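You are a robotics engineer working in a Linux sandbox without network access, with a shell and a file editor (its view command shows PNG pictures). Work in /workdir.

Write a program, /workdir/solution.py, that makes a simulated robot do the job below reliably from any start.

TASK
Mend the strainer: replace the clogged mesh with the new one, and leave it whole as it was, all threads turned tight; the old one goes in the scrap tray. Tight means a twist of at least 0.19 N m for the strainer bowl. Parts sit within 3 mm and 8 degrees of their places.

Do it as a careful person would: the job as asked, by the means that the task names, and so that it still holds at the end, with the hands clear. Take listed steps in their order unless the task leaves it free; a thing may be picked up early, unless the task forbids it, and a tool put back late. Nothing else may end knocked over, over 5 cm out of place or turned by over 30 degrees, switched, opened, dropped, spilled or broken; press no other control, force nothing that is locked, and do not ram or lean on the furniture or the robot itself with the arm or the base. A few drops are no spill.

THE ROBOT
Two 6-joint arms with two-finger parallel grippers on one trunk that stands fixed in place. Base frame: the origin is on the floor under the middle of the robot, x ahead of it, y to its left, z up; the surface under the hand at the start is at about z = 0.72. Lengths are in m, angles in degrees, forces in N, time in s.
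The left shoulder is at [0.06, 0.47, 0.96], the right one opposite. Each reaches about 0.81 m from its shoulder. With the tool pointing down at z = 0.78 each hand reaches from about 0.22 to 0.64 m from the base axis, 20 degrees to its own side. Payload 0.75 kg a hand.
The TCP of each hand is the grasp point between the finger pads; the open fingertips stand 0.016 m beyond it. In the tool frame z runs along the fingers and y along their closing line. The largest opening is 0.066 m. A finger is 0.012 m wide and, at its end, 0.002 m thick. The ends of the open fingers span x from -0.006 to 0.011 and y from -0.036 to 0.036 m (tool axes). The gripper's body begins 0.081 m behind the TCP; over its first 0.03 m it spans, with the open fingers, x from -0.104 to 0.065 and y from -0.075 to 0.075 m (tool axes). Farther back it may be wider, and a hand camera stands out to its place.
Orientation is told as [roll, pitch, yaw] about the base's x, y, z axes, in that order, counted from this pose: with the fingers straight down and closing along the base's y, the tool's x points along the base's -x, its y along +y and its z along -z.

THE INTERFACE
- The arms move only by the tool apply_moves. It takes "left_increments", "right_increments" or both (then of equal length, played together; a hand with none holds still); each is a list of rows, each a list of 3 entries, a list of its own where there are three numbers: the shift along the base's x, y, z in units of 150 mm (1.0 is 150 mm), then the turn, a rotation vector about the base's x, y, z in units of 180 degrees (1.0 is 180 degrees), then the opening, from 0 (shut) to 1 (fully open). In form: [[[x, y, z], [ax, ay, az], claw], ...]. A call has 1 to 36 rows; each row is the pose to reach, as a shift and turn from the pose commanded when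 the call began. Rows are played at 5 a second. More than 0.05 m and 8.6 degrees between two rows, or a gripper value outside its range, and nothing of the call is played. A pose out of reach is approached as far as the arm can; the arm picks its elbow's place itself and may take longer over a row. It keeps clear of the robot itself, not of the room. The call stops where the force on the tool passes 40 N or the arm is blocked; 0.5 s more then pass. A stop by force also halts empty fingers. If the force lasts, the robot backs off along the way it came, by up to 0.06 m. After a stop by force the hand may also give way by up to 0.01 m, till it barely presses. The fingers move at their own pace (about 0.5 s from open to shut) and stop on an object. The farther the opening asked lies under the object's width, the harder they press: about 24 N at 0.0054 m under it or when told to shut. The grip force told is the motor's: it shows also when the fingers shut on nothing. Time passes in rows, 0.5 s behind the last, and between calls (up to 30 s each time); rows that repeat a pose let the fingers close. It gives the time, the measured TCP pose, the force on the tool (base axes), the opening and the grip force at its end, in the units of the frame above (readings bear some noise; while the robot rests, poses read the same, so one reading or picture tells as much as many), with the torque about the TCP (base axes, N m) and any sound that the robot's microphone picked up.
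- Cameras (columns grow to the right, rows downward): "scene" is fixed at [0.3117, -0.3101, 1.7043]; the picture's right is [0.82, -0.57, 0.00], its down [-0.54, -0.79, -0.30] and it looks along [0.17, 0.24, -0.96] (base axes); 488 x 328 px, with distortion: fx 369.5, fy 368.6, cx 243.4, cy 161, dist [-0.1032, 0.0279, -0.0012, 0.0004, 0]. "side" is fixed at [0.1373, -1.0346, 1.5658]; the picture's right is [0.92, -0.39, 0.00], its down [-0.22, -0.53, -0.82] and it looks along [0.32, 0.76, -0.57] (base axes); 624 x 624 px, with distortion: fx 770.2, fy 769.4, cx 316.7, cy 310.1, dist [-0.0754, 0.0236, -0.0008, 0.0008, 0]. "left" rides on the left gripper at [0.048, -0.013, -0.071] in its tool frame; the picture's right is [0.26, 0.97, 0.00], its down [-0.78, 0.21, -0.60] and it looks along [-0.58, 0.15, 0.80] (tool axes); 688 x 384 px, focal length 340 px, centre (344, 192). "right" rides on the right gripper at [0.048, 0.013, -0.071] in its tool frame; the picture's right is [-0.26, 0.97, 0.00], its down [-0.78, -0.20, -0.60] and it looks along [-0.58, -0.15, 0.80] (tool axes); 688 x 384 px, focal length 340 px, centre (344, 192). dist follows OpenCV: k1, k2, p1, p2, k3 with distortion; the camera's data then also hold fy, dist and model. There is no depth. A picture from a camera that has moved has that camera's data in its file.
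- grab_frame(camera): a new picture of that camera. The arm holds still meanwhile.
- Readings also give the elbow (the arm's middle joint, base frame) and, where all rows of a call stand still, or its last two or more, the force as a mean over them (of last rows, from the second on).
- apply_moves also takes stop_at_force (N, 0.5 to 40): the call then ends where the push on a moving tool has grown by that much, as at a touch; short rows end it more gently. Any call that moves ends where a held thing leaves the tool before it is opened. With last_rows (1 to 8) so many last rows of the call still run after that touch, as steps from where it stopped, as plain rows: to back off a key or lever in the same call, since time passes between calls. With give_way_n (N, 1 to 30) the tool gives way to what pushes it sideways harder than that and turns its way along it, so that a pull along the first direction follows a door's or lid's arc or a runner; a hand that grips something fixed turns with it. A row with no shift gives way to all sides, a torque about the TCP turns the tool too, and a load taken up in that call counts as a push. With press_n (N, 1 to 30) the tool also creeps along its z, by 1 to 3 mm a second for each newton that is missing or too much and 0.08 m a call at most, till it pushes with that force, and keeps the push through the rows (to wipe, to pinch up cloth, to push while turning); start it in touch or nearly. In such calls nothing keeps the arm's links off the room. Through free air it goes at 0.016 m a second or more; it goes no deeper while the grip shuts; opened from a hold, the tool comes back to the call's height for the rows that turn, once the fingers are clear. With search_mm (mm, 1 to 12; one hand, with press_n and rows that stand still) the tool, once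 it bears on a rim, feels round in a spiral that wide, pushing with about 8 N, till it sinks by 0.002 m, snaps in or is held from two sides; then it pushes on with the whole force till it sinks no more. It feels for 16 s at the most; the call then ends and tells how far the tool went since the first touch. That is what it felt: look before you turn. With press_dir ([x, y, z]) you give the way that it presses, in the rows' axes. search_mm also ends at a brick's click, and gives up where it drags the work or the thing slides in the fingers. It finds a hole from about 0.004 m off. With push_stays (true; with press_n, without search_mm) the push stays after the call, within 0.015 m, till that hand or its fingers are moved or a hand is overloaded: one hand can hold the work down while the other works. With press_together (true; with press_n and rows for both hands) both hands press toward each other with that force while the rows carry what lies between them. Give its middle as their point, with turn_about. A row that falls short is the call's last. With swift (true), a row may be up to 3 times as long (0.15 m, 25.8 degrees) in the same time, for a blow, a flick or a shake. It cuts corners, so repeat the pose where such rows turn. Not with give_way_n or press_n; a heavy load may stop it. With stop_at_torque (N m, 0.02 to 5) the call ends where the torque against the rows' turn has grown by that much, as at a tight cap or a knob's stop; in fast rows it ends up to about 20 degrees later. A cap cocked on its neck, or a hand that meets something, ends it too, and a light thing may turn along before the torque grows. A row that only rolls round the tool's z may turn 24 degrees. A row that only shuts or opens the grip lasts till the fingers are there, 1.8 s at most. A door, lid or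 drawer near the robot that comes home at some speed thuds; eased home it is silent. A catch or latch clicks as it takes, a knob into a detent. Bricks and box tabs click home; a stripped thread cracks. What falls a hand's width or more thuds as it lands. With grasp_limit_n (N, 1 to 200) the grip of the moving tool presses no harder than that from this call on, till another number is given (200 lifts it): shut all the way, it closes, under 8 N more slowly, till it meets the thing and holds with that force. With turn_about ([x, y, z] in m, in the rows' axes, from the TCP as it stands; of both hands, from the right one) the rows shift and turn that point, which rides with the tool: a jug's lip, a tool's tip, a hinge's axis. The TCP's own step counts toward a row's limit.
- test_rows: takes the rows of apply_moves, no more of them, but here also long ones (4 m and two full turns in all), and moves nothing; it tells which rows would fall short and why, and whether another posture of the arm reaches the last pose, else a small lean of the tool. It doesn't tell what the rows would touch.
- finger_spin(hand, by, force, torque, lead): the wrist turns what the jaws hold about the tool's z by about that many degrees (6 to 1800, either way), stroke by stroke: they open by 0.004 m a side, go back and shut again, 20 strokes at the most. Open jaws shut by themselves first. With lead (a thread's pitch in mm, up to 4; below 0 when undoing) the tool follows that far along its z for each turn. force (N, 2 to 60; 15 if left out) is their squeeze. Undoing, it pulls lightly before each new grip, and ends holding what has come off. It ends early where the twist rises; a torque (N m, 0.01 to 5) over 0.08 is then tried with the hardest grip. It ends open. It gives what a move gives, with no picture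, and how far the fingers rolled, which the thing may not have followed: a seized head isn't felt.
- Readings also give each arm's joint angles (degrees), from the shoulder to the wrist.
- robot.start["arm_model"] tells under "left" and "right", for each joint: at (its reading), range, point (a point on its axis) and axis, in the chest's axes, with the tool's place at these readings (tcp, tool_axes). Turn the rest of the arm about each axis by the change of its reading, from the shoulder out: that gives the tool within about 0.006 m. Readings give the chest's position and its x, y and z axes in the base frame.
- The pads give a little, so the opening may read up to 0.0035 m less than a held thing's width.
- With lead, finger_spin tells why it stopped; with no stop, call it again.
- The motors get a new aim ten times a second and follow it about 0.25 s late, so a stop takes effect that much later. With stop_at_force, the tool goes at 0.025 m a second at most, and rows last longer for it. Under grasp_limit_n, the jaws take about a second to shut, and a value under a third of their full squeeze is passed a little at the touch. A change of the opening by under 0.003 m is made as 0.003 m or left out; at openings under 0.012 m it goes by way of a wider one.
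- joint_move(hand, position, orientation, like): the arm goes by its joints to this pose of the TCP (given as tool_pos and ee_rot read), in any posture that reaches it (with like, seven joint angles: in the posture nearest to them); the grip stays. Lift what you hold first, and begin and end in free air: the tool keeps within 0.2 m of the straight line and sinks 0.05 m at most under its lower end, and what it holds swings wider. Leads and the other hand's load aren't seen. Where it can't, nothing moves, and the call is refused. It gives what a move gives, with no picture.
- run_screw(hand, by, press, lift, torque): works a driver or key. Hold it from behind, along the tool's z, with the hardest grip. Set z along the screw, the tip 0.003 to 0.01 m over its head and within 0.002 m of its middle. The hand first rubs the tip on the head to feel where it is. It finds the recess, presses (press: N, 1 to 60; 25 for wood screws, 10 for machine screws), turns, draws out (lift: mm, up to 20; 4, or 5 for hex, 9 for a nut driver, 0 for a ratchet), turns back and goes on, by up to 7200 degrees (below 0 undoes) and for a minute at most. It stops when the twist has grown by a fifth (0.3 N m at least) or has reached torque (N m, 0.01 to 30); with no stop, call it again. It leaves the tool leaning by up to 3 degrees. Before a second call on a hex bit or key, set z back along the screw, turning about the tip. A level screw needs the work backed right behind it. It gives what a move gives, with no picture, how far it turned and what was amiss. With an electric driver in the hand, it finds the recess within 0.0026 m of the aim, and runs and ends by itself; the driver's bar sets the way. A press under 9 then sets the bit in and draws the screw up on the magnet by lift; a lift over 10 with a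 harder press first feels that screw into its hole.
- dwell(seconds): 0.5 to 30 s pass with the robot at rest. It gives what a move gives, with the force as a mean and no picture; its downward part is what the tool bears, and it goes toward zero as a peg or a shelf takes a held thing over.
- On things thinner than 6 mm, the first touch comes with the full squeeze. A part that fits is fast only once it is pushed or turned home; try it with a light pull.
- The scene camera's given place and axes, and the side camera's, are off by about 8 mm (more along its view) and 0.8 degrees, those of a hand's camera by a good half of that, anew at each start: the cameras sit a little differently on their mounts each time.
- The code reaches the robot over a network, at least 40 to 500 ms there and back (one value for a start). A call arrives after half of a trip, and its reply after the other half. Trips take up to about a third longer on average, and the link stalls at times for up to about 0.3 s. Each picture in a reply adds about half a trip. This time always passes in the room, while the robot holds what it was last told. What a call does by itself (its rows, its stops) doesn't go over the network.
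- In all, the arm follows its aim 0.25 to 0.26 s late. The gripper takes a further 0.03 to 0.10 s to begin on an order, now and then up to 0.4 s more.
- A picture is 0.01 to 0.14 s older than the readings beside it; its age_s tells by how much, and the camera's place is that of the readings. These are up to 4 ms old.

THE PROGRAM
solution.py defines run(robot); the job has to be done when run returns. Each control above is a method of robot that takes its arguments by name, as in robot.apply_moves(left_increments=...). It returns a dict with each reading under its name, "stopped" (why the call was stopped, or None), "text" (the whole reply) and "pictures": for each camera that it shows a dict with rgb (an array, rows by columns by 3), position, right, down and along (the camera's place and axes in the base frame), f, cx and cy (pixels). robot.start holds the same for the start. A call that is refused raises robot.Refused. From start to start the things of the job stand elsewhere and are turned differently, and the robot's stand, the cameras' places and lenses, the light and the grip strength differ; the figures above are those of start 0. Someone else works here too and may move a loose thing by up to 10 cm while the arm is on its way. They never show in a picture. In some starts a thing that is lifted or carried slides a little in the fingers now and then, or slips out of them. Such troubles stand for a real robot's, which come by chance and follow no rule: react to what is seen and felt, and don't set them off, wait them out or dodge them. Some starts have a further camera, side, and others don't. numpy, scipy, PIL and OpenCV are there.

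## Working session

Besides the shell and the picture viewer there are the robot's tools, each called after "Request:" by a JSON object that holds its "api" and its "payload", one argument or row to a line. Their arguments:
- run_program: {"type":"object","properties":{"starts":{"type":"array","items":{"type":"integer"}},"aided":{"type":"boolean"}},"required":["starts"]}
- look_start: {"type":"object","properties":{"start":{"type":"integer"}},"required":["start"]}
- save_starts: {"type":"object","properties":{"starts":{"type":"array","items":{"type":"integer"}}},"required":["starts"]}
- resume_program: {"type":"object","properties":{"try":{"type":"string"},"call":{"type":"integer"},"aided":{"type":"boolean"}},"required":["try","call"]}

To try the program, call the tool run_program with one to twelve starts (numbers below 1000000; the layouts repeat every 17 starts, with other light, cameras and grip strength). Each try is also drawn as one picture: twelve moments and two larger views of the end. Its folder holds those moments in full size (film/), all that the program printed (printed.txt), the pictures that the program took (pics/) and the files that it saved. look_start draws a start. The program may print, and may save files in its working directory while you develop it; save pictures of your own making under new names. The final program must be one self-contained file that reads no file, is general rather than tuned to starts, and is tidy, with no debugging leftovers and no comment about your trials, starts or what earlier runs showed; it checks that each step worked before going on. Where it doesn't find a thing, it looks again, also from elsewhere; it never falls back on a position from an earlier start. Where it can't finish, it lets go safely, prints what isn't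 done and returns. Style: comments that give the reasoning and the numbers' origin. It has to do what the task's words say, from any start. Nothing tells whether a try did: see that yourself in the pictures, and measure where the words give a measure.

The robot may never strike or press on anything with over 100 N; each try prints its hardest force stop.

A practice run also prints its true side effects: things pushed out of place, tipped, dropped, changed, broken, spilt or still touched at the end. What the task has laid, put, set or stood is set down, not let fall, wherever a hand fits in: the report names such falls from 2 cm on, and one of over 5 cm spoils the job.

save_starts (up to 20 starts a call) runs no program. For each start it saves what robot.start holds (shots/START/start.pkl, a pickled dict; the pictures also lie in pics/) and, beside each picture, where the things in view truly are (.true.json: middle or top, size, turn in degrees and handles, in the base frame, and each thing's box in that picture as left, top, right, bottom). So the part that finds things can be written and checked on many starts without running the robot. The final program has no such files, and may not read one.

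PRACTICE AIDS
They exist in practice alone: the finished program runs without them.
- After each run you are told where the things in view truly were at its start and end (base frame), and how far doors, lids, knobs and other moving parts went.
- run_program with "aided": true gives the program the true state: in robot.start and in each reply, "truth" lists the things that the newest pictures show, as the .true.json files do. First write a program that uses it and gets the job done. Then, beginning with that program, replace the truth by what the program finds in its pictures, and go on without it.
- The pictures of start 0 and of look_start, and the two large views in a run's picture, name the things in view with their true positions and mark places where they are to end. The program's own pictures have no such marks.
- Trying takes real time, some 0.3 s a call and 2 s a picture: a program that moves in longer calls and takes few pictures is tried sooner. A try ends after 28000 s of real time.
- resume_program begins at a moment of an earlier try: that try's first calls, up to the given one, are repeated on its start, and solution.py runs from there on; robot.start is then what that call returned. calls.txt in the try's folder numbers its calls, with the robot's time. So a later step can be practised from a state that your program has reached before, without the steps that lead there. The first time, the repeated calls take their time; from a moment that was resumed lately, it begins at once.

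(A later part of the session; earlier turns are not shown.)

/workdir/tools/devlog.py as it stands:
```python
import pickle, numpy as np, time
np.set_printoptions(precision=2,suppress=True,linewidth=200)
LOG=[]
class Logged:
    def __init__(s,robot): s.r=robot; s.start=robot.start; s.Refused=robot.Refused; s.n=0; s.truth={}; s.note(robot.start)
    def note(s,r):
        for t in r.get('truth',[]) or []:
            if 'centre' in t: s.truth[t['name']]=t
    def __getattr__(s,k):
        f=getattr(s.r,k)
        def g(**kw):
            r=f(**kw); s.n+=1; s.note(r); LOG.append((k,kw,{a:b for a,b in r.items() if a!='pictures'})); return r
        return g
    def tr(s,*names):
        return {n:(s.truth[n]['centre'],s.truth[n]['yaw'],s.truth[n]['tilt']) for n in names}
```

```bash
cd /workdir; cat tools/dev.py; cat tools/pv.py; cat tools/vw.py; sed -n 1,80p runs/036_start252/printed.txt | cut -c1-200
```

```text
# development wrapper: runs the real program, logs what it does beside the truth (never fed back)
import sys,time,traceback,pickle,numpy as np,cv2
sys.path.insert(0,'/workdir/tools')
from devlog import Logged,LOG
import prog as P
TN={'bowl':'strainer bowl','plug':'mesh plug','clogged mesh':'clogged mesh','new mesh':'new mesh'}
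VIEWS=[]; G={}
f=lambda a,k=1e3:'['+' '.join('%.1f'%(x*k) for x in np.ravel(a))+']'
def S(): 
    t=G['rb'].truth.get('strainer kit board'); return (np.array(t['centre'])-[.04,0,0])*[1,1,0] if t else None
def true(part):
    t=G['rb'].truth.get(TN[part.name])
    return (np.array(t['centre'])-S(),t['tilt']) if t and S() is not None else (None,None)
def cmp(part,pose):
    c,t=true(part); m=part.middle(pose)
    return f"at {f(m)} tilt {P.tilt_of(pose):.0f}"+(f" err {f(m-c)} truetilt {t}" if c is not None else '')
def wrap(cls,name,after=None,before=None):
    g=getattr(cls,name)
    def h(self,*a,**k):
        if before: before(self,*a,**k)
        r=g(self,*a,**k)
        if after: after(self,r,*a,**k)
        return r
    setattr(cls,name,h)
def caller(n=3): return sys._getframe(n).f_code.co_name
def looked(j,v):
    a=j.arm; t=G['rb'].truth.get('strainer stand'); st=''
    if t and S() is not None: st=f" true {f((np.array(t['centre'])-S())[:2])} {t['yaw']}"
    print(f"look#{len(VIEWS)} c{G['rb'].n} {caller()} {a.name} {v.fit.good.sum()}/{len(v.fit.good)} {'ok' if v.fit.sound else 'UNSOUND'} chg {f(P.gap(G['p0'],a.pose)[:3])} stand {f(a.errors[P.STAND][:2])}{st}")
    pic=dict(v.picture); pic['rgb']=cv2.imencode('.jpg',pic['rgb'],[1,97,cv2.IMWRITE_JPEG_SAMPLING_FACTOR,cv2.IMWRITE_JPEG_SAMPLING_FACTOR_444])[1]
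    VIEWS.append(dict(picture=pic,pose=v.pose,tool=a.pose,opening=a.opening,wood=v.wood,hand=a.name,tag=caller(),truth=dict(G['rb'].truth),S=S(),part=j.part and j.part.name,held=j.held,stand=j.bench.stand,tray=j.bench.tray,poses={p.name:q for p,q in j.bench.poses.items()},mount=a.mount,fits=[],errors=a.errors.copy(),cov=a.covariance.copy(),angles=a.angles,kit=getattr(v.fit,'debug',None)))
def fitted(p,fit,view,*a,**k):
    if VIEWS and caller(4)!='search': VIEWS[-1]['fits'].append((p.name,fit.pose,fit.merit,getattr(fit,'debug',None)))
    G['merits']=G.get('merits',[])[-1:]+[round(float(fit.merit),2)]
def searched(p,fits,*a):
    for fit in fits[:1]: print(f"  search {p.name} merit {fit.merit:.2f}",cmp(p,fit.pose)); VIEWS[-1]['fits'].append((p.name,fit.pose,fit.merit,getattr(fit,'debug',None)))
wrap(P.Job,'look',looked,lambda j:G.update(p0=j.arm.pose))
wrap(P.Part,'fit',fitted); wrap(P.Part,'search',searched)
wrap(P.Job,'track',lambda j,r,p,v:print(f"  track {p.name} {r} {G['merits'][-1]}",cmp(p,j.bench.poses[p])))
def felt(j,r,v):
    d=np.linalg.norm((j.held-G['h0'])[:3,3]); now=j.arm.pose@j.held
    best=min(VIEWS[-1]['fits'],key=lambda x:np.abs(x[1]-now).sum()); VIEWS[-1]['fits']=[best]; VIEWS[-1]['held']=j.held
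    print(f"  feel {j.part.name} {'SLID' if d>.006 else 'slid'} {d*1e3:.1f} share {(best[3][1]>.25).mean() if best[3] else 0:.2f}",cmp(j.part,now))
wrap(P.Job,'feel',felt,lambda j,v:G.update(h0=j.held))
wrap(P.Job,'see_tray',lambda j,r,v:print('  tray',r,j.bench.tray is not None and f(j.bench.tray[:2,3]),'true',S() is not None and 'scrap tray' in G['rb'].truth and f((G['rb'].truth['scrap tray']['centre']-S())[:2])))
wrap(P.Job,'plan',lambda j,r,p,s,fl:print(f"PLAN {p.name} {r[0].name} lean {P.angle_between(r[1][:3,2],-P.UP):.0f} roll {r[0].roll(j.bench.poses[p]@r[1]):.0f} open {r[2]*1e3:.0f} tilt {r[3]:.0f} spot {f(s(r[0])[0])}" if r else f"PLAN {p.name} NONE"))
wrap(P.Job,'search',lambda j,r,p,v:r and print(f"  FOUND {p.name}",cmp(p,j.bench.poses[p])))
wrap(P.Job,'watch',lambda j,r,ps,v:[print(f"  {'WATCH MOVED' if r else 'watch'} {p.name}",cmp(p,j.bench.poses[p])) for p in ps])
wrap(P.Job,'work_thread',lambda j,r,w:print(f"THREAD {w} {r} turned {j.turned}"))
wrap(P.Job,'strokes',lambda j,r:print(f"STROKES {r[0].name} lean {P.angle_between(r[1][:3,2],-P.UP):.0f} swing {r[2]}"))
wrap(P.Job,'twist_felt',lambda j,r:print(f"  twist {r:.2f}"))
wrap(P.Job,'shut',lambda j,r,p:print(f"  shut {j.arm.opening}"))
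wrap(P.Job,'parking',lambda j,r,*a:pickle.dump(j.bench.bare,open('bare.pkl','wb')))
def followed(a,r,poses,**k):
    print(f"    go c{G['rb'].n} t{r['time_s']:.0f} {caller(4)} {f(poses[-1][:3,3])} miss {f(P.gap(poses[-1],a.pose)[:3])} F {f(a.force,1)} w {a.opening} st {a.stretch(poses[-1]):.3f} lag {f(np.degrees(a.aim-a.angles)[:3],1)}",('STOP '+r['stopped']) if r['stopped'] else '',*[l[:150] for l in r['text'].split('\n') if any(w in l for w in('ound','thud','crack','click','short'))])
wrap(P.Arm,'follow',followed)
def run(robot,main=None):
    G['rb']=rb=Logged(robot); t0=time.process_time()
    try: (main or P.run)(rb)
    except Exception: print('CRASH',traceback.format_exc()[-1500:])
    finally:
        print('END cpu %.0f'%(time.process_time()-t0),'calls',rb.n,'views',len(VIEWS)); pickle.dump(VIEWS,open('views.pkl','wb')); pickle.dump(LOG,open('log.pkl','wb')); print('\n'*2600)
# load recorded views as program objects
import sys,glob,pickle,numpy as np,cv2
sys.path.insert(0,'/workdir/tools')
import prog as P
PARTS={p.name:p for p in (P.BOWL,P.PLUG,P.OLD_MESH,P.NEW_MESH)}
TN={'bowl':'strainer bowl','plug':'mesh plug','clogged mesh':'clogged mesh','new mesh':'new mesh'}
def load(pat):
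    for d in sorted(glob.glob('/workdir/runs/%s*'%pat)):
        for i,v in enumerate(pickle.load(open(d+'/views.pkl','rb'))): v['id']=d.split('/')[-1]+'#%d'%i; yield v
def view(v):
    pic=dict(v['picture']); pic['rgb']=cv2.imdecode(pic['rgb'],1)
    w=P.View(pic,v['pose'],v['wood']); w.hide([P.apply(v['tool'],f) for f in P.finger_solids(v['opening'])]); return w
def bench(v):
    b=P.Bench(); b.stand=v['stand']; b.tray=v['tray']; b.poses={PARTS[n]:p for n,p in v['poses'].items()}; return b
def true(v,n):
    t=v['truth'].get(TN[n]); return (np.array(t['centre'])-v['S'],t['tilt']) if t else (None,None)
def show(w,fit,txt,sc=1,crop=None):
    im=cv2.resize(np.ascontiguousarray(w.picture['rgb'][:,:,::-1]),None,fx=sc,fy=sc,interpolation=cv2.INTER_CUBIC)
    if getattr(fit,'debug',None) is not None:
        for p,q in zip(*fit.debug): cv2.circle(im,tuple(((p+.5)*sc).astype(int)),1,(0,255,0) if q>.25 else (0,0,255),-1)
        if crop:
            c=np.clip((fit.debug[0].mean(0)*sc).astype(int),crop,np.array(im.shape[1::-1])-crop); im=im[c[1]-crop:c[1]+crop,c[0]-crop:c[0]+crop].copy()
    cv2.putText(im,txt,(3,14),0,.45,(0,255,255),1); return im
def upgrade(v):
    """older recordings: fill in what the newer ones hold"""
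    if 'wood' in v: return v
    T=v['truth']; v['S']=(np.array(T['strainer kit board']['centre'])-[.04,0,0])*[1,1,0]
    v['picture']=dict(v['picture']); w=P.View(v['picture'],v['pose']); w.hide([P.apply(v['tool'],f) for f in P.finger_solids(v['opening'])])
    px=w.project(P.level_grid(np.r_[P.BOARD[:2],P.BOARD_Z],P.BOARD[2:],.01)); rgb=P.sample(w.image,px)[w.shows(px)]; rgb=rgb[P.colour_gap(w.colours(rgb),*P.WOOD)<6]
    v['wood']=np.median(rgb,0) if len(rgb)>30 else w.wood; v['picture']['rgb']=cv2.imencode('.png',v['picture']['rgb'])[1]
    v['stand']=np.eye(4); v['tray']=P.frame([.07,-.25,0]); v['poses']={}; v['part']=None; return v
# usage: vw.py run scale cols idx...   (fits drawn: green found, red not)
import sys; sys.path.insert(0,'/workdir/tools')
from vis import *
d=glob.glob(f'/workdir/runs/{sys.argv[1]}*')[0]
V=pickle.load(open(d+'/views.pkl','rb')); sc=float(sys.argv[2]); cols=int(sys.argv[3])
ims=[]
for i in sys.argv[4:]:
    v=V[int(i)]; rgb=cv2.imdecode(v['picture']['rgb'],1)
    im=cv2.resize(np.ascontiguousarray(rgb[:,:,::-1]),None,fx=sc,fy=sc,interpolation=cv2.INTER_CUBIC if sc>=1 else cv2.INTER_AREA)
    t=i+' '+v['tag']
    for name,pose,merit,dbg in v['fits'][-1:]:
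        t+=f' {name} {merit:.2f}'
        if dbg is not None:
            for p,w in zip(*dbg): cv2.circle(im,tuple(((p+.5)*sc).astype(int)),2,(0,255,0) if w>.25 else (0,0,255),-1)
    cv2.putText(im,t,(5,20),0,.6,(0,255,255),2); ims.append(im)
tile(ims,cols)
    go c3 t13 move [309.9 -500.1 990.0] miss [-0.4 0.6 -0.3] F [-1.1 -1.1 0.1] w 0.066 st 0.341 lag [-0.2 -0.6 -0.5] 
    go c6 t24 move [309.9 499.9 990.0] miss [0.0 -0.7 -1.9] F [1.1 0.8 -2.2] w 0.066 st 0.341 lag [-0.2 -1.0 -0.5] 
    go c9 t36 move [-5.2 164.5 965.5] miss [1.7 1.4 1.3] F [0.2 0.6 -1.1] w 0.066 st 0.488 lag [0.0 -1.5 0.0] 
look#0 c10 survey left 192/192 ok chg [-5.1 7.5 -0.3] stand [-0.7 -1.1] true [0.0 0.0] -90.0
    go c11 t41 move [61.1 232.2 926.0] miss [0.4 0.3 -0.4] F [-0.8 0.3 -1.7] w 0.066 st 0.490 lag [-0.0 -1.7 0.1] 
look#1 c12 survey left 192/196 ok chg [3.1 -1.3 0.3] stand [-0.4 -2.1] true [0.0 0.0] -90.0
  tray False False true [70.0 -250.0]
  search new mesh merit 0.60 at [15.0 250.6 764.9] tilt 0 err [-0.0 -0.4 -0.1] truetilt 0
    go c13 t48 move [-42.7 250.8 956.9] miss [-1.3 0.6 -2.3] F [2.9 -2.2 -0.2] w 0.066 st 0.422 lag [-0.1 -1.3 -0.4] 
look#2 c14 survey left 71/71 ok chg [-0.3 1.1 -0.1] stand [-0.4 -2.1] true [0.0 0.0] -90.0
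  FOUND new mesh at [15.5 250.8 762.8] tilt 0 err [0.5 -0.2 -2.2] truetilt 0
    go c15 t53 move [-54.0 237.4 926.0] miss [0.4 1.7 -0.6] F [1.6 -0.8 -0.2] w 0.066 st 0.399 lag [0.1 -1.3 -0.2] 
look#3 c16 survey left 60/60 ok chg [-0.5 0.0 0.1] stand [-0.4 -2.1] true [0.0 0.0] -90.0
  tray False False true [70.0 -250.0]
    go c18 t63 move [-152.2 576.1 990.9] miss [-0.1 -1.2 -1.1] F [1.0 0.8 0.2] w 0.066 st 0.342 lag [-0.4 -0.9 -0.3] 
    go c19 t70 move [-18.4 -160.7 962.0] miss [0.9 -0.6 3.0] F [0.8 0.4 0.5] w 0.066 st 0.398 lag [-0.1 -1.0 -0.3] 
look#4 c20 survey right 199/199 ok chg [-7.6 7.6 -5.5] stand [-1.0 -1.4] true [0.0 0.0] -90.0
    go c21 t75 move [48.8 -225.2 922.5] miss [1.5 -0.5 2.0] F [3.6 0.7 -1.4] w 0.066 st 0.412 lag [-0.1 -1.2 -0.2] 
look#5 c22 survey right 219/228 ok chg [4.3 2.5 1.5] stand [-0.5 0.9] true [0.0 0.0] -90.0
  tray True [68.0 -248.0] true [70.0 -250.0]
    go c23 t80 move [-68.4 -230.2 922.5] miss [1.0 0.3 1.7] F [-0.6 0.6 -0.6] w 0.066 st 0.304 lag [-0.2 -0.7 -0.3] 
look#6 c24 survey right 117/127 ok chg [-0.2 -0.5 -0.4] stand [-0.5 0.9] true [0.0 0.0] -90.0
STROKES right lean 0 swing 150
    go c26 t93 move [1.7 3.0 902.9] miss [-0.4 -1.9 -7.1] F [-6.4 -5.2 -2.7] w 0.066 st 0.577 lag [-0.0 -1.8 -0.7] 
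look#7 c27 turn_bowl right 119/127 ok chg [-0.5 0.2 1.0] stand [-0.5 0.8] true [0.0 0.0] -90.0
    go c28 t98 move [1.7 2.9 846.5] miss [-1.6 -0.3 -2.3] F [4.2 5.5 0.8] w 0.066 st 0.567 lag [-0.1 -1.6 -0.5] 
    go c29 t105 swing [-1.3 -2.1 846.5] miss [-1.1 1.1 -1.2] F [1.4 0.9 -1.4] w 0.066 st 0.558 lag [-0.1 -1.5 -0.8] 
look#8 c30 turn_bowl right 86/91 ok chg [-0.7 0.3 -0.5] stand [-0.5 0.8] true [0.0 0.0] -90.0
    go c31 t108 move [-1.3 -2.1 846.5] miss [2.2 -1.6 -0.7] F [4.3 4.3 -0.7] w 0.066 st 0.559 lag [0.1 -1.6 -0.5] 
    go c32 t110 move [-1.3 -2.1 846.5] miss [0.3 0.8 -0.2] F [1.1 0.8 1.3] w 0.066 st 0.559 lag [-0.0 -1.5 -0.5] 
    go c33 t112 move [-1.3 -2.1 846.5] miss [0.8 0.4 0.7] F [-4.5 -3.7 -1.7] w 0.066 st 0.559 lag [0.0 -1.6 -0.5] 
    go c34 t115 move [-1.3 -2.1 846.5] miss [-1.3 -1.5 -2.6] F [0.1 -0.1 -0.8] w 0.066 st 0.559 lag [0.0 -1.6 -1.0] 
  shut 0.0476
    go c37 t128 swing [-5.0 -0.5 845.4] miss [-0.1 -0.4 -0.1] F [7.9 7.4 3.8] w 0.0476 st 0.558 lag [-0.0 -1.6 -0.7] 
look#9 c39 turn_bowl right 29/30 ok chg [-0.1 0.3 0.4] stand [-0.4 0.6] true [0.0 0.0] -90.0
    go c41 t142 swing [-1.2 -2.3 848.2] miss [0.7 0.2 1.6] F [0.7 0.2 -0.1] w 0.0656 st 0.559 lag [0.0 -1.5 -0.5] 
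look#10 c42 turn_bowl right 99/104 ok chg [0.0 -0.4 -0.4] stand [-0.4 0.6] true [0.0 0.0] -90.0
    go c43 t145 move [-1.3 -2.3 848.2] miss [-0.2 0.6 2.6] F [-0.6 -0.8 -1.2] w 0.0656 st 0.559 lag [-0.1 -1.6 -0.2] 
    go c44 t147 move [-1.3 -2.3 848.2] miss [-0.6 -0.6 -0.4] F [0.0 -0.6 -0.8] w 0.0656 st 0.559 lag [-0.1 -1.5 -0.6] 
    go c45 t150 move [-1.3 -2.3 848.2] miss [0.6 -0.8 1.4] F [-7.7 -7.1 -1.0] w 0.0656 st 0.559 lag [-0.0 -1.4 -0.4] 
    go c46 t152 move [-1.3 -2.3 848.2] miss [-0.5 0.3 0.2] F [5.8 6.4 1.0] w 0.0656 st 0.559 lag [-0.1 -1.6 -0.2] 
  shut 0.0476
    go c49 t166 swing [-3.5 0.3 850.1] miss [-0.4 -0.7 0.2] F [-9.0 -7.5 -9.2] w 0.0473 st 0.560 lag [-0.0 -1.4 -0.8] 
look#11 c51 turn_bowl right 33/33 ok chg [0.2 0.1 0.3] stand [-0.4 0.6] true [0.0 0.0] -90.0
    go c53 t180 swing [-1.2 -2.3 849.8] miss [0.3 -0.0 0.0] F [3.3 3.2 -0.6] w 0.066 st 0.560 lag [-0.0 -1.6 -0.4] 
look#12 c54 turn_bowl right 99/104 ok chg [-0.0 -0.2 -0.3] stand [-0.5 0.6] true [0.0 0.0] -90.0
    go c55 t182 move [-1.3 -2.3 849.8] miss [1.0 0.4 2.4] F [-7.9 -7.8 -1.8] w 0.066 st 0.560 lag [-0.0 -1.4 -0.2] 
    go c56 t184 move [-1.3 -2.3 849.8] miss [-1.2 -0.9 -1.2] F [-6.9 -6.0 -2.2] w 0.066 st 0.560 lag [-0.0 -1.5 -0.6] 
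    go c57 t187 move [-1.3 -2.3 849.8] miss [-0.2 -0.9 -1.3] F [0.5 0.8 0.2] w 0.066 st 0.560 lag [0.0 -1.6 -0.4] 
    go c58 t189 move [-1.3 -2.3 849.8] miss [0.2 -0.1 -0.3] F [6.0 4.6 0.5] w 0.066 st 0.560 lag [0.0 -1.5 -0.6] 
  shut 0.0473
    go c61 t203 swing [-3.5 0.0 851.3] miss [-0.2 -0.1 -0.2] F [1.7 2.7 0.2] w 0.0473 st 0.560 lag [-0.1 -1.5 -0.6] 
look#13 c63 turn_bowl right 32/32 ok chg [-0.1 -0.0 0.4] stand [-0.5 0.6] true [0.0 0.0] -90.0
    go c65 t217 swing [-1.3 -2.3 851.5] miss [1.2 -0.7 -1.4] F [4.8 4.2 1.6] w 0.066 st 0.560 lag [0.1 -1.6 -0.7] 
look#14 c66 turn_bowl right 100/105 ok chg [-0.3 0.3 -0.1] stand [-0.5 0.6] true [0.0 0.0] -90.0
    go c67 t220 move [-1.3 -2.2 851.5] miss [2.1 2.5 4.1] F [6.3 5.9 1.1] w 0.066 st 0.560 lag [0.0 -1.7 0.1] 
    go c68 t222 move [-1.3 -2.2 851.5] miss [1.6 0.9 1.5] F [-3.3 -3.6 -1.7] w 0.066 st 0.560 lag [-0.0 -1.8 -0.3] 
    go c69 t224 move [-1.3 -2.2 851.5] miss [-0.6 -0.1 -0.1] F [1.1 0.4 -0.9] w 0.066 st 0.560 lag [-0.0 -1.7 -0.5] 
  shut 0.0473
    go c72 t237 swing [-3.7 0.4 852.6] miss [0.2 -0.7 0.1] F [9.3 8.6 4.3] w 0.0473 st 0.560 lag [-0.0 -1.5 -0.5] 
look#15 c74 turn_bowl right 36/36 ok chg [-0.0 -0.2 0.1] stand [-0.4 0.8] true [0.0 0.0] -90.0
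    go c76 t251 swing [-1.2 -2.1 852.5] miss [0.3 -1.6 0.0] F [-1.8 -3.5 -0.9] w 0.066 st 0.560 lag [0.0 -1.5 -0.7] 
look#16 c77 turn_bowl right 104/108 ok chg [0.3 0.1 -0.3] stand [-0.5 0.6] true [0.0 0.0] -90.0
    go c78 t254 move [-1.3 -2.3 852.5] miss [1.0 -0.3 0.8] F [-6.4 -5.3 -1.2] w 0.066 st 0.560 lag [-0.1 -1.5 -0.5] 
    go c79 t257 move [-1.3 -2.3 852.5] miss [-0.8 0.6 -1.2] F [-0.2 -0.6 -1.2] w 0.066 st 0.560 lag [-0.1 -1.8 -0.1] 
    go c80 t259 move [-1.3 -2.3 852.5] miss [-1.1 -0.6 -2.3] F [1.2 1.3 -2.2] w 0.066 st 0.560 lag [-0.1 -1.8 -0.4] 
    go c81 t261 move [-1.3 -2.3 852.5] miss [0.2 0.1 -0.3] F [4.9 5.9 0.6] w 0.066 st 0.560 lag [-0.1 -1.6 -0.1] 
  shut 0.0473
    go c84 t275 swing [-3.3 -0.2 852.1] miss [-0.5 -0.2 0.1] F [1.6 0.6 0.6] w 0.0473 st 0.561 lag [-0.0 -1.4 -0.7] 
look#17 c86 turn_bowl right 33/33 ok chg [-0.1 -0.0 0.4] stand [-0.4 0.6] true [0.0 0.0] -90.0
    go c87 t284 swing [1.8 2.7 852.5] miss [0.2 -0.9 -0.6] F [-7.1 -6.7 -1.9] w 0.066 st 0.567 lag [0.0 -1.8 -0.0] 
    go c88 t288 move [1.8 2.7 908.9] miss [-0.5 -1.2 -2.8] F [9.0 9.5 2.3] w 0.066 st 0.579 lag [0.0 -1.8 -0.7] 
look#18 c89 work_thread right 123/128 ok chg [-0.4 -0.4 -0.5] stand [-0.4 0.2] true [0.0 0.0] -90.0
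  track bowl True 0.78 at [-2.3 -0.4 836.0] tilt 0 err [-2.3 -0.4 -1.0] truetilt 0
THREAD 1 (False, np.False_) turned 1500
PLAN bowl right lean 0 roll -160 open 66 tilt 0 spot [2.0 -130.0 732.0]
    go c90 t291 move [0.9 1.2 921.3] miss [-0.3 -0.1 1.5] F [-6.7 -5.8 -3.4] w 0.066 st 0.582 lag [0.1 -1.7 -0.3] 
    go c92 t305 move [-3.6 -3.1 908.2] miss [-0.4 0.1 -0.2] F [5.9 4.9 0.8] w 0.066 st 0.570 lag [0.1 -1.7 -0.2] 
look#19 c93 approach right 133/133 ok chg [-0.4 -0.5 -0.2] stand [-0.4 0.2] true [0.0 0.0] -90.0
  track bowl True 0.66 at [0.0 1.0 836.1] tilt 0 err [0.0 1.0 -0.9] truetilt 0
```

```bash
cd /workdir; for s in 252 255 265 253; do echo "#### $s"; grep -nE 'look#|FOUND|search|track|feel|PLAN|INJECT|Trying|STEP' runs/036_start$s/printed.txt | awk '/INJECT/{p=1} p' | grep -vE 'work_thread|turn_bowl' | sed -E 's/chg \[.*//' | cut -c1-130 > /tmp/l$s.txt; done; head -45 /tmp/l252.txt; echo; grep -n 'STEP DONE 1' /tmp/l255.txt; awk '/STEP DONE 1/{p=1} p' /tmp/l255.txt | head -50
```

```text
#### 252
#### 255
#### 265
#### 253
90:INJECT drop [-1.2 -84.7 833.0]
91:Trying again: the bowl slipped out of the fingers.
94:look#21 c107 survey right 189/192 ok 
95:  search bowl merit 0.64 at [-4.1 -153.4 753.6] tilt 94 err [1.9 -2.4 -3.4] truetilt 90
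97:look#22 c109 survey right 202/214 ok 
98:  FOUND bowl at [-4.9 -147.1 758.5] tilt 89 err [1.1 3.9 1.5] truetilt 90
99:PLAN bowl right lean 69 roll -145 open 66 tilt -19 spot [-46.0 -194.0 732.0]
101:look#23 c112 approach right 54/55 ok 
102:  track bowl True 0.52 at [-7.8 -151.5 757.0] tilt 88 err [-1.8 -0.5 -0.0] truetilt 90
104:look#24 c114 approach right 50/50 ok 
105:  track bowl True 0.72 at [-8.8 -155.1 754.2] tilt 89 err [-2.8 -4.1 -2.8] truetilt 90
114:look#25 c123 take right 12/14 ok 
115:  feel bowl SLID 7.5 share 0.48 at [-8.0 -151.2 792.4] tilt 89 err [-0.0 -0.2 2.4] truetilt 90
117:look#26 c126 bring right 10/10 UNSOUND 
118:  feel bowl slid 0.6 share 0.47 at [-45.0 -193.5 810.0] tilt 19 err [-1.0 -1.5 -0.0] truetilt 160
122:look#27 c131 let_go right 98/103 ok 
123:  track bowl True 1.0 at [-46.1 -210.4 779.1] tilt 0 err [-0.1 -1.4 3.1] truetilt 180
124:STEP DONE 0
127:look#28 c134 survey right 74/75 ok 
128:  track bowl True 0.49 at [-47.3 -210.5 780.5] tilt 0 err [-1.3 -1.5 4.5] truetilt 180
129:PLAN bowl right lean 0 roll -160 open 66 tilt 0 spot [-0.4 0.8 792.5]
131:look#29 c136 approach right 32/36 ok 
132:  track bowl False 0.12 at [-47.3 -210.5 780.5] tilt 0 err [2.7 -60.5 4.5] truetilt 180
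133:Trying again: the bowl is not where it was.
136:look#30 c140 survey right 72/75 ok 
137:  track bowl False 0.07 at [-47.3 -210.5 780.5] tilt 0 err [2.7 -60.5 4.5] truetilt 180
138:  search bowl merit 0.58 at [-50.4 -150.7 776.9] tilt 0 err [-0.4 -0.7 0.9] truetilt 180
140:look#31 c142 survey right 94/95 ok 
141:  FOUND bowl at [-50.8 -149.2 780.4] tilt 0 err [-0.8 0.8 4.4] truetilt 180
142:PLAN bowl right lean 0 roll 160 open 66 tilt 0 spot [-0.1 0.1 792.5]
144:look#32 c146 approach right 104/104 ok 
145:  track bowl True 0.86 at [-48.5 -150.4 779.9] tilt 0 err [1.5 -0.4 3.9] truetilt 180
152:look#33 c153 take right 81/83 ok 
153:  feel bowl slid 1.0 share 0.46 at [-47.1 -149.6 808.4] tilt 0 err [0.9 -1.6 3.4] truetilt 180
156:INJECT drop [-29.4 -91.0 843.6]
157:Trying again: the bowl slipped out of the fingers.
160:look#34 c163 survey right 123/161 ok 
161:  search bowl merit 0.82 at [-88.8 -154.8 758.6] tilt 90 err [0.2 0.2 1.6] truetilt 90
163:look#35 c165 survey right 52/56 ok 
164:  FOUND bowl at [-88.2 -155.0 756.3] tilt 91 err [0.8 0.0 -0.7] truetilt 90
165:PLAN bowl right lean 61 roll -155 open 66 tilt -11 spot [-62.0 -194.0 732.0]
167:look#36 c167 approach right 15/18 ok 
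168:  track bowl True 0.64 at [-94.8 -161.2 753.7] tilt 92 err [-5.8 -6.2 -3.3] truetilt 90
170:look#37 c169 approach right 15/18 ok 
171:  track bowl True 0.67 at [-95.3 -162.8 753.3] tilt 91 err [-6.3 -7.8 -3.7] truetilt 90

58:258:STEP DONE 1
258:STEP DONE 1
259:PLAN bowl right lean 12 roll -158 open 66 tilt 0 spot [2.0 -130.0 732.0]
262:look#57 c255 approach right 137/137 ok 
263:  track bowl True 0.8 at [-0.0 0.5 836.3] tilt 0 err [-1.0 -0.5 -0.7] truetilt 0
272:look#58 c264 take right 95/95 ok 
273:  feel bowl slid 2.9 share 0.71 at [-1.7 2.0 921.0] tilt 0 err [-1.7 -0.0 -1.0] truetilt 0
276:INJECT drop [-2.0 -97.5 813.9]
277:Trying again: the bowl slipped out of the fingers.
280:look#59 c272 survey right 182/193 ok 
281:  search bowl merit 0.62 at [-1.7 -143.2 754.3] tilt 88 err [0.3 -1.2 -2.7] truetilt 90
283:look#60 c274 survey right 197/222 ok 
284:  FOUND bowl at [-4.7 -137.1 746.9] tilt 88 err [-2.7 4.9 -10.1] truetilt 90
285:PLAN bowl right lean 68 roll -130 open 66 tilt -18 spot [2.0 -130.0 732.0]
287:look#61 c277 approach right 46/53 ok 
288:  track bowl True 0.54 at [-6.6 -148.3 750.2] tilt 96 err [-4.6 -6.3 -6.8] truetilt 90
290:look#62 c279 approach right 45/52 ok 
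291:  track bowl True 0.82 at [-6.3 -151.8 749.2] tilt 96 err [-4.3 -9.8 -7.8] truetilt 90
297:look#63 c285 take right 9/17 UNSOUND 
298:  feel bowl slid 0.0 share 0.21 at [-7.0 -151.6 787.5] tilt 96 err [-2.0 -9.6 -8.5] truetilt 90
301:look#64 c289 bring right 20/38 UNSOUND 
302:  feel bowl slid 0.0 share 0.35 at [5.0 -129.1 819.8] tilt 18 err [-1.0 5.9 -8.2] truetilt 168
306:look#65 c294 let_go right 176/177 ok 
307:  track bowl True 1.0 at [-0.1 -147.1 779.6] tilt 0 err [-1.1 -2.1 3.6] truetilt 180
308:STEP DONE 2
311:look#66 c297 survey right 190/195 ok 
312:  track bowl True 0.38 at [-1.6 -146.0 773.4] tilt 0 err [-2.6 -1.0 -2.6] truetilt 180
313:PLAN bowl right lean 18 roll -157 open 66 tilt 0 spot [-0.5 0.5 792.5]
315:look#67 c299 approach right 143/143 ok 
316:  track bowl True 1.0 at [0.5 -146.0 780.0] tilt 0 err [-0.5 -1.0 4.0] truetilt 180
318:look#68 c301 approach right 149/149 ok 
319:  track bowl True 1.0 at [1.0 -145.9 780.9] tilt 0 err [-0.0 -0.9 4.9] truetilt 180
325:look#69 c307 take right 96/96 ok 
326:  feel bowl slid 2.3 share 0.54 at [2.7 -145.5 813.8] tilt 1 err [-0.3 -0.5 3.8] truetilt 180
329:INJECT drop [2.9 -138.3 797.8]
330:Trying again: the bowl slipped out of the fingers.
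333:look#70 c315 survey right 175/193 ok 
334:  search bowl merit 0.62 at [1.0 -140.5 780.6] tilt 0 err [-2.0 -2.5 4.6] truetilt 180
336:look#71 c317 survey right 139/153 ok 
337:  FOUND bowl at [0.5 -139.2 782.0] tilt 0 err [-2.5 -1.2 6.0] truetilt 180
338:PLAN bowl right lean 12 roll 158 open 66 tilt 0 spot [-0.1 0.1 792.5]
340:look#72 c321 approach right 91/94 ok 
341:  track bowl True 1.0 at [1.9 -140.6 779.4] tilt 0 err [-1.1 -2.6 3.4] truetilt 180
348:look#73 c328 take right 44/44 ok 
349:  feel bowl slid 1.6 share 0.47 at [1.5 -138.5 812.4] tilt 0 err [-0.5 -1.5 2.4] truetilt 180
352:look#74 c331 bring right 45/45 ok 
353:  feel bowl slid 0.3 share 0.46 at [-1.7 -57.0 922.4] tilt 0 err [-0.7 -1.0 1.4] truetilt 180
355:look#75 c333 bring right 37/37 ok 
356:  feel bowl slid 0.5 share 0.53 at [-1.3 -1.1 926.6] tilt 1 err [-1.3 -1.1 1.6] truetilt 179
362:Trying again: the hand has met something.
365:look#76 c341 bring right 60/67 ok 
```

```bash
cd /workdir; python3 tools/vw.py 036_start252 0.9 3 21 22 23 24 25 27; cp view/m.png view/m1.png; python3 tools/vw.py 036_start255 0.9 3 59 60 61 62 63 65
```

```text
(no output)
```

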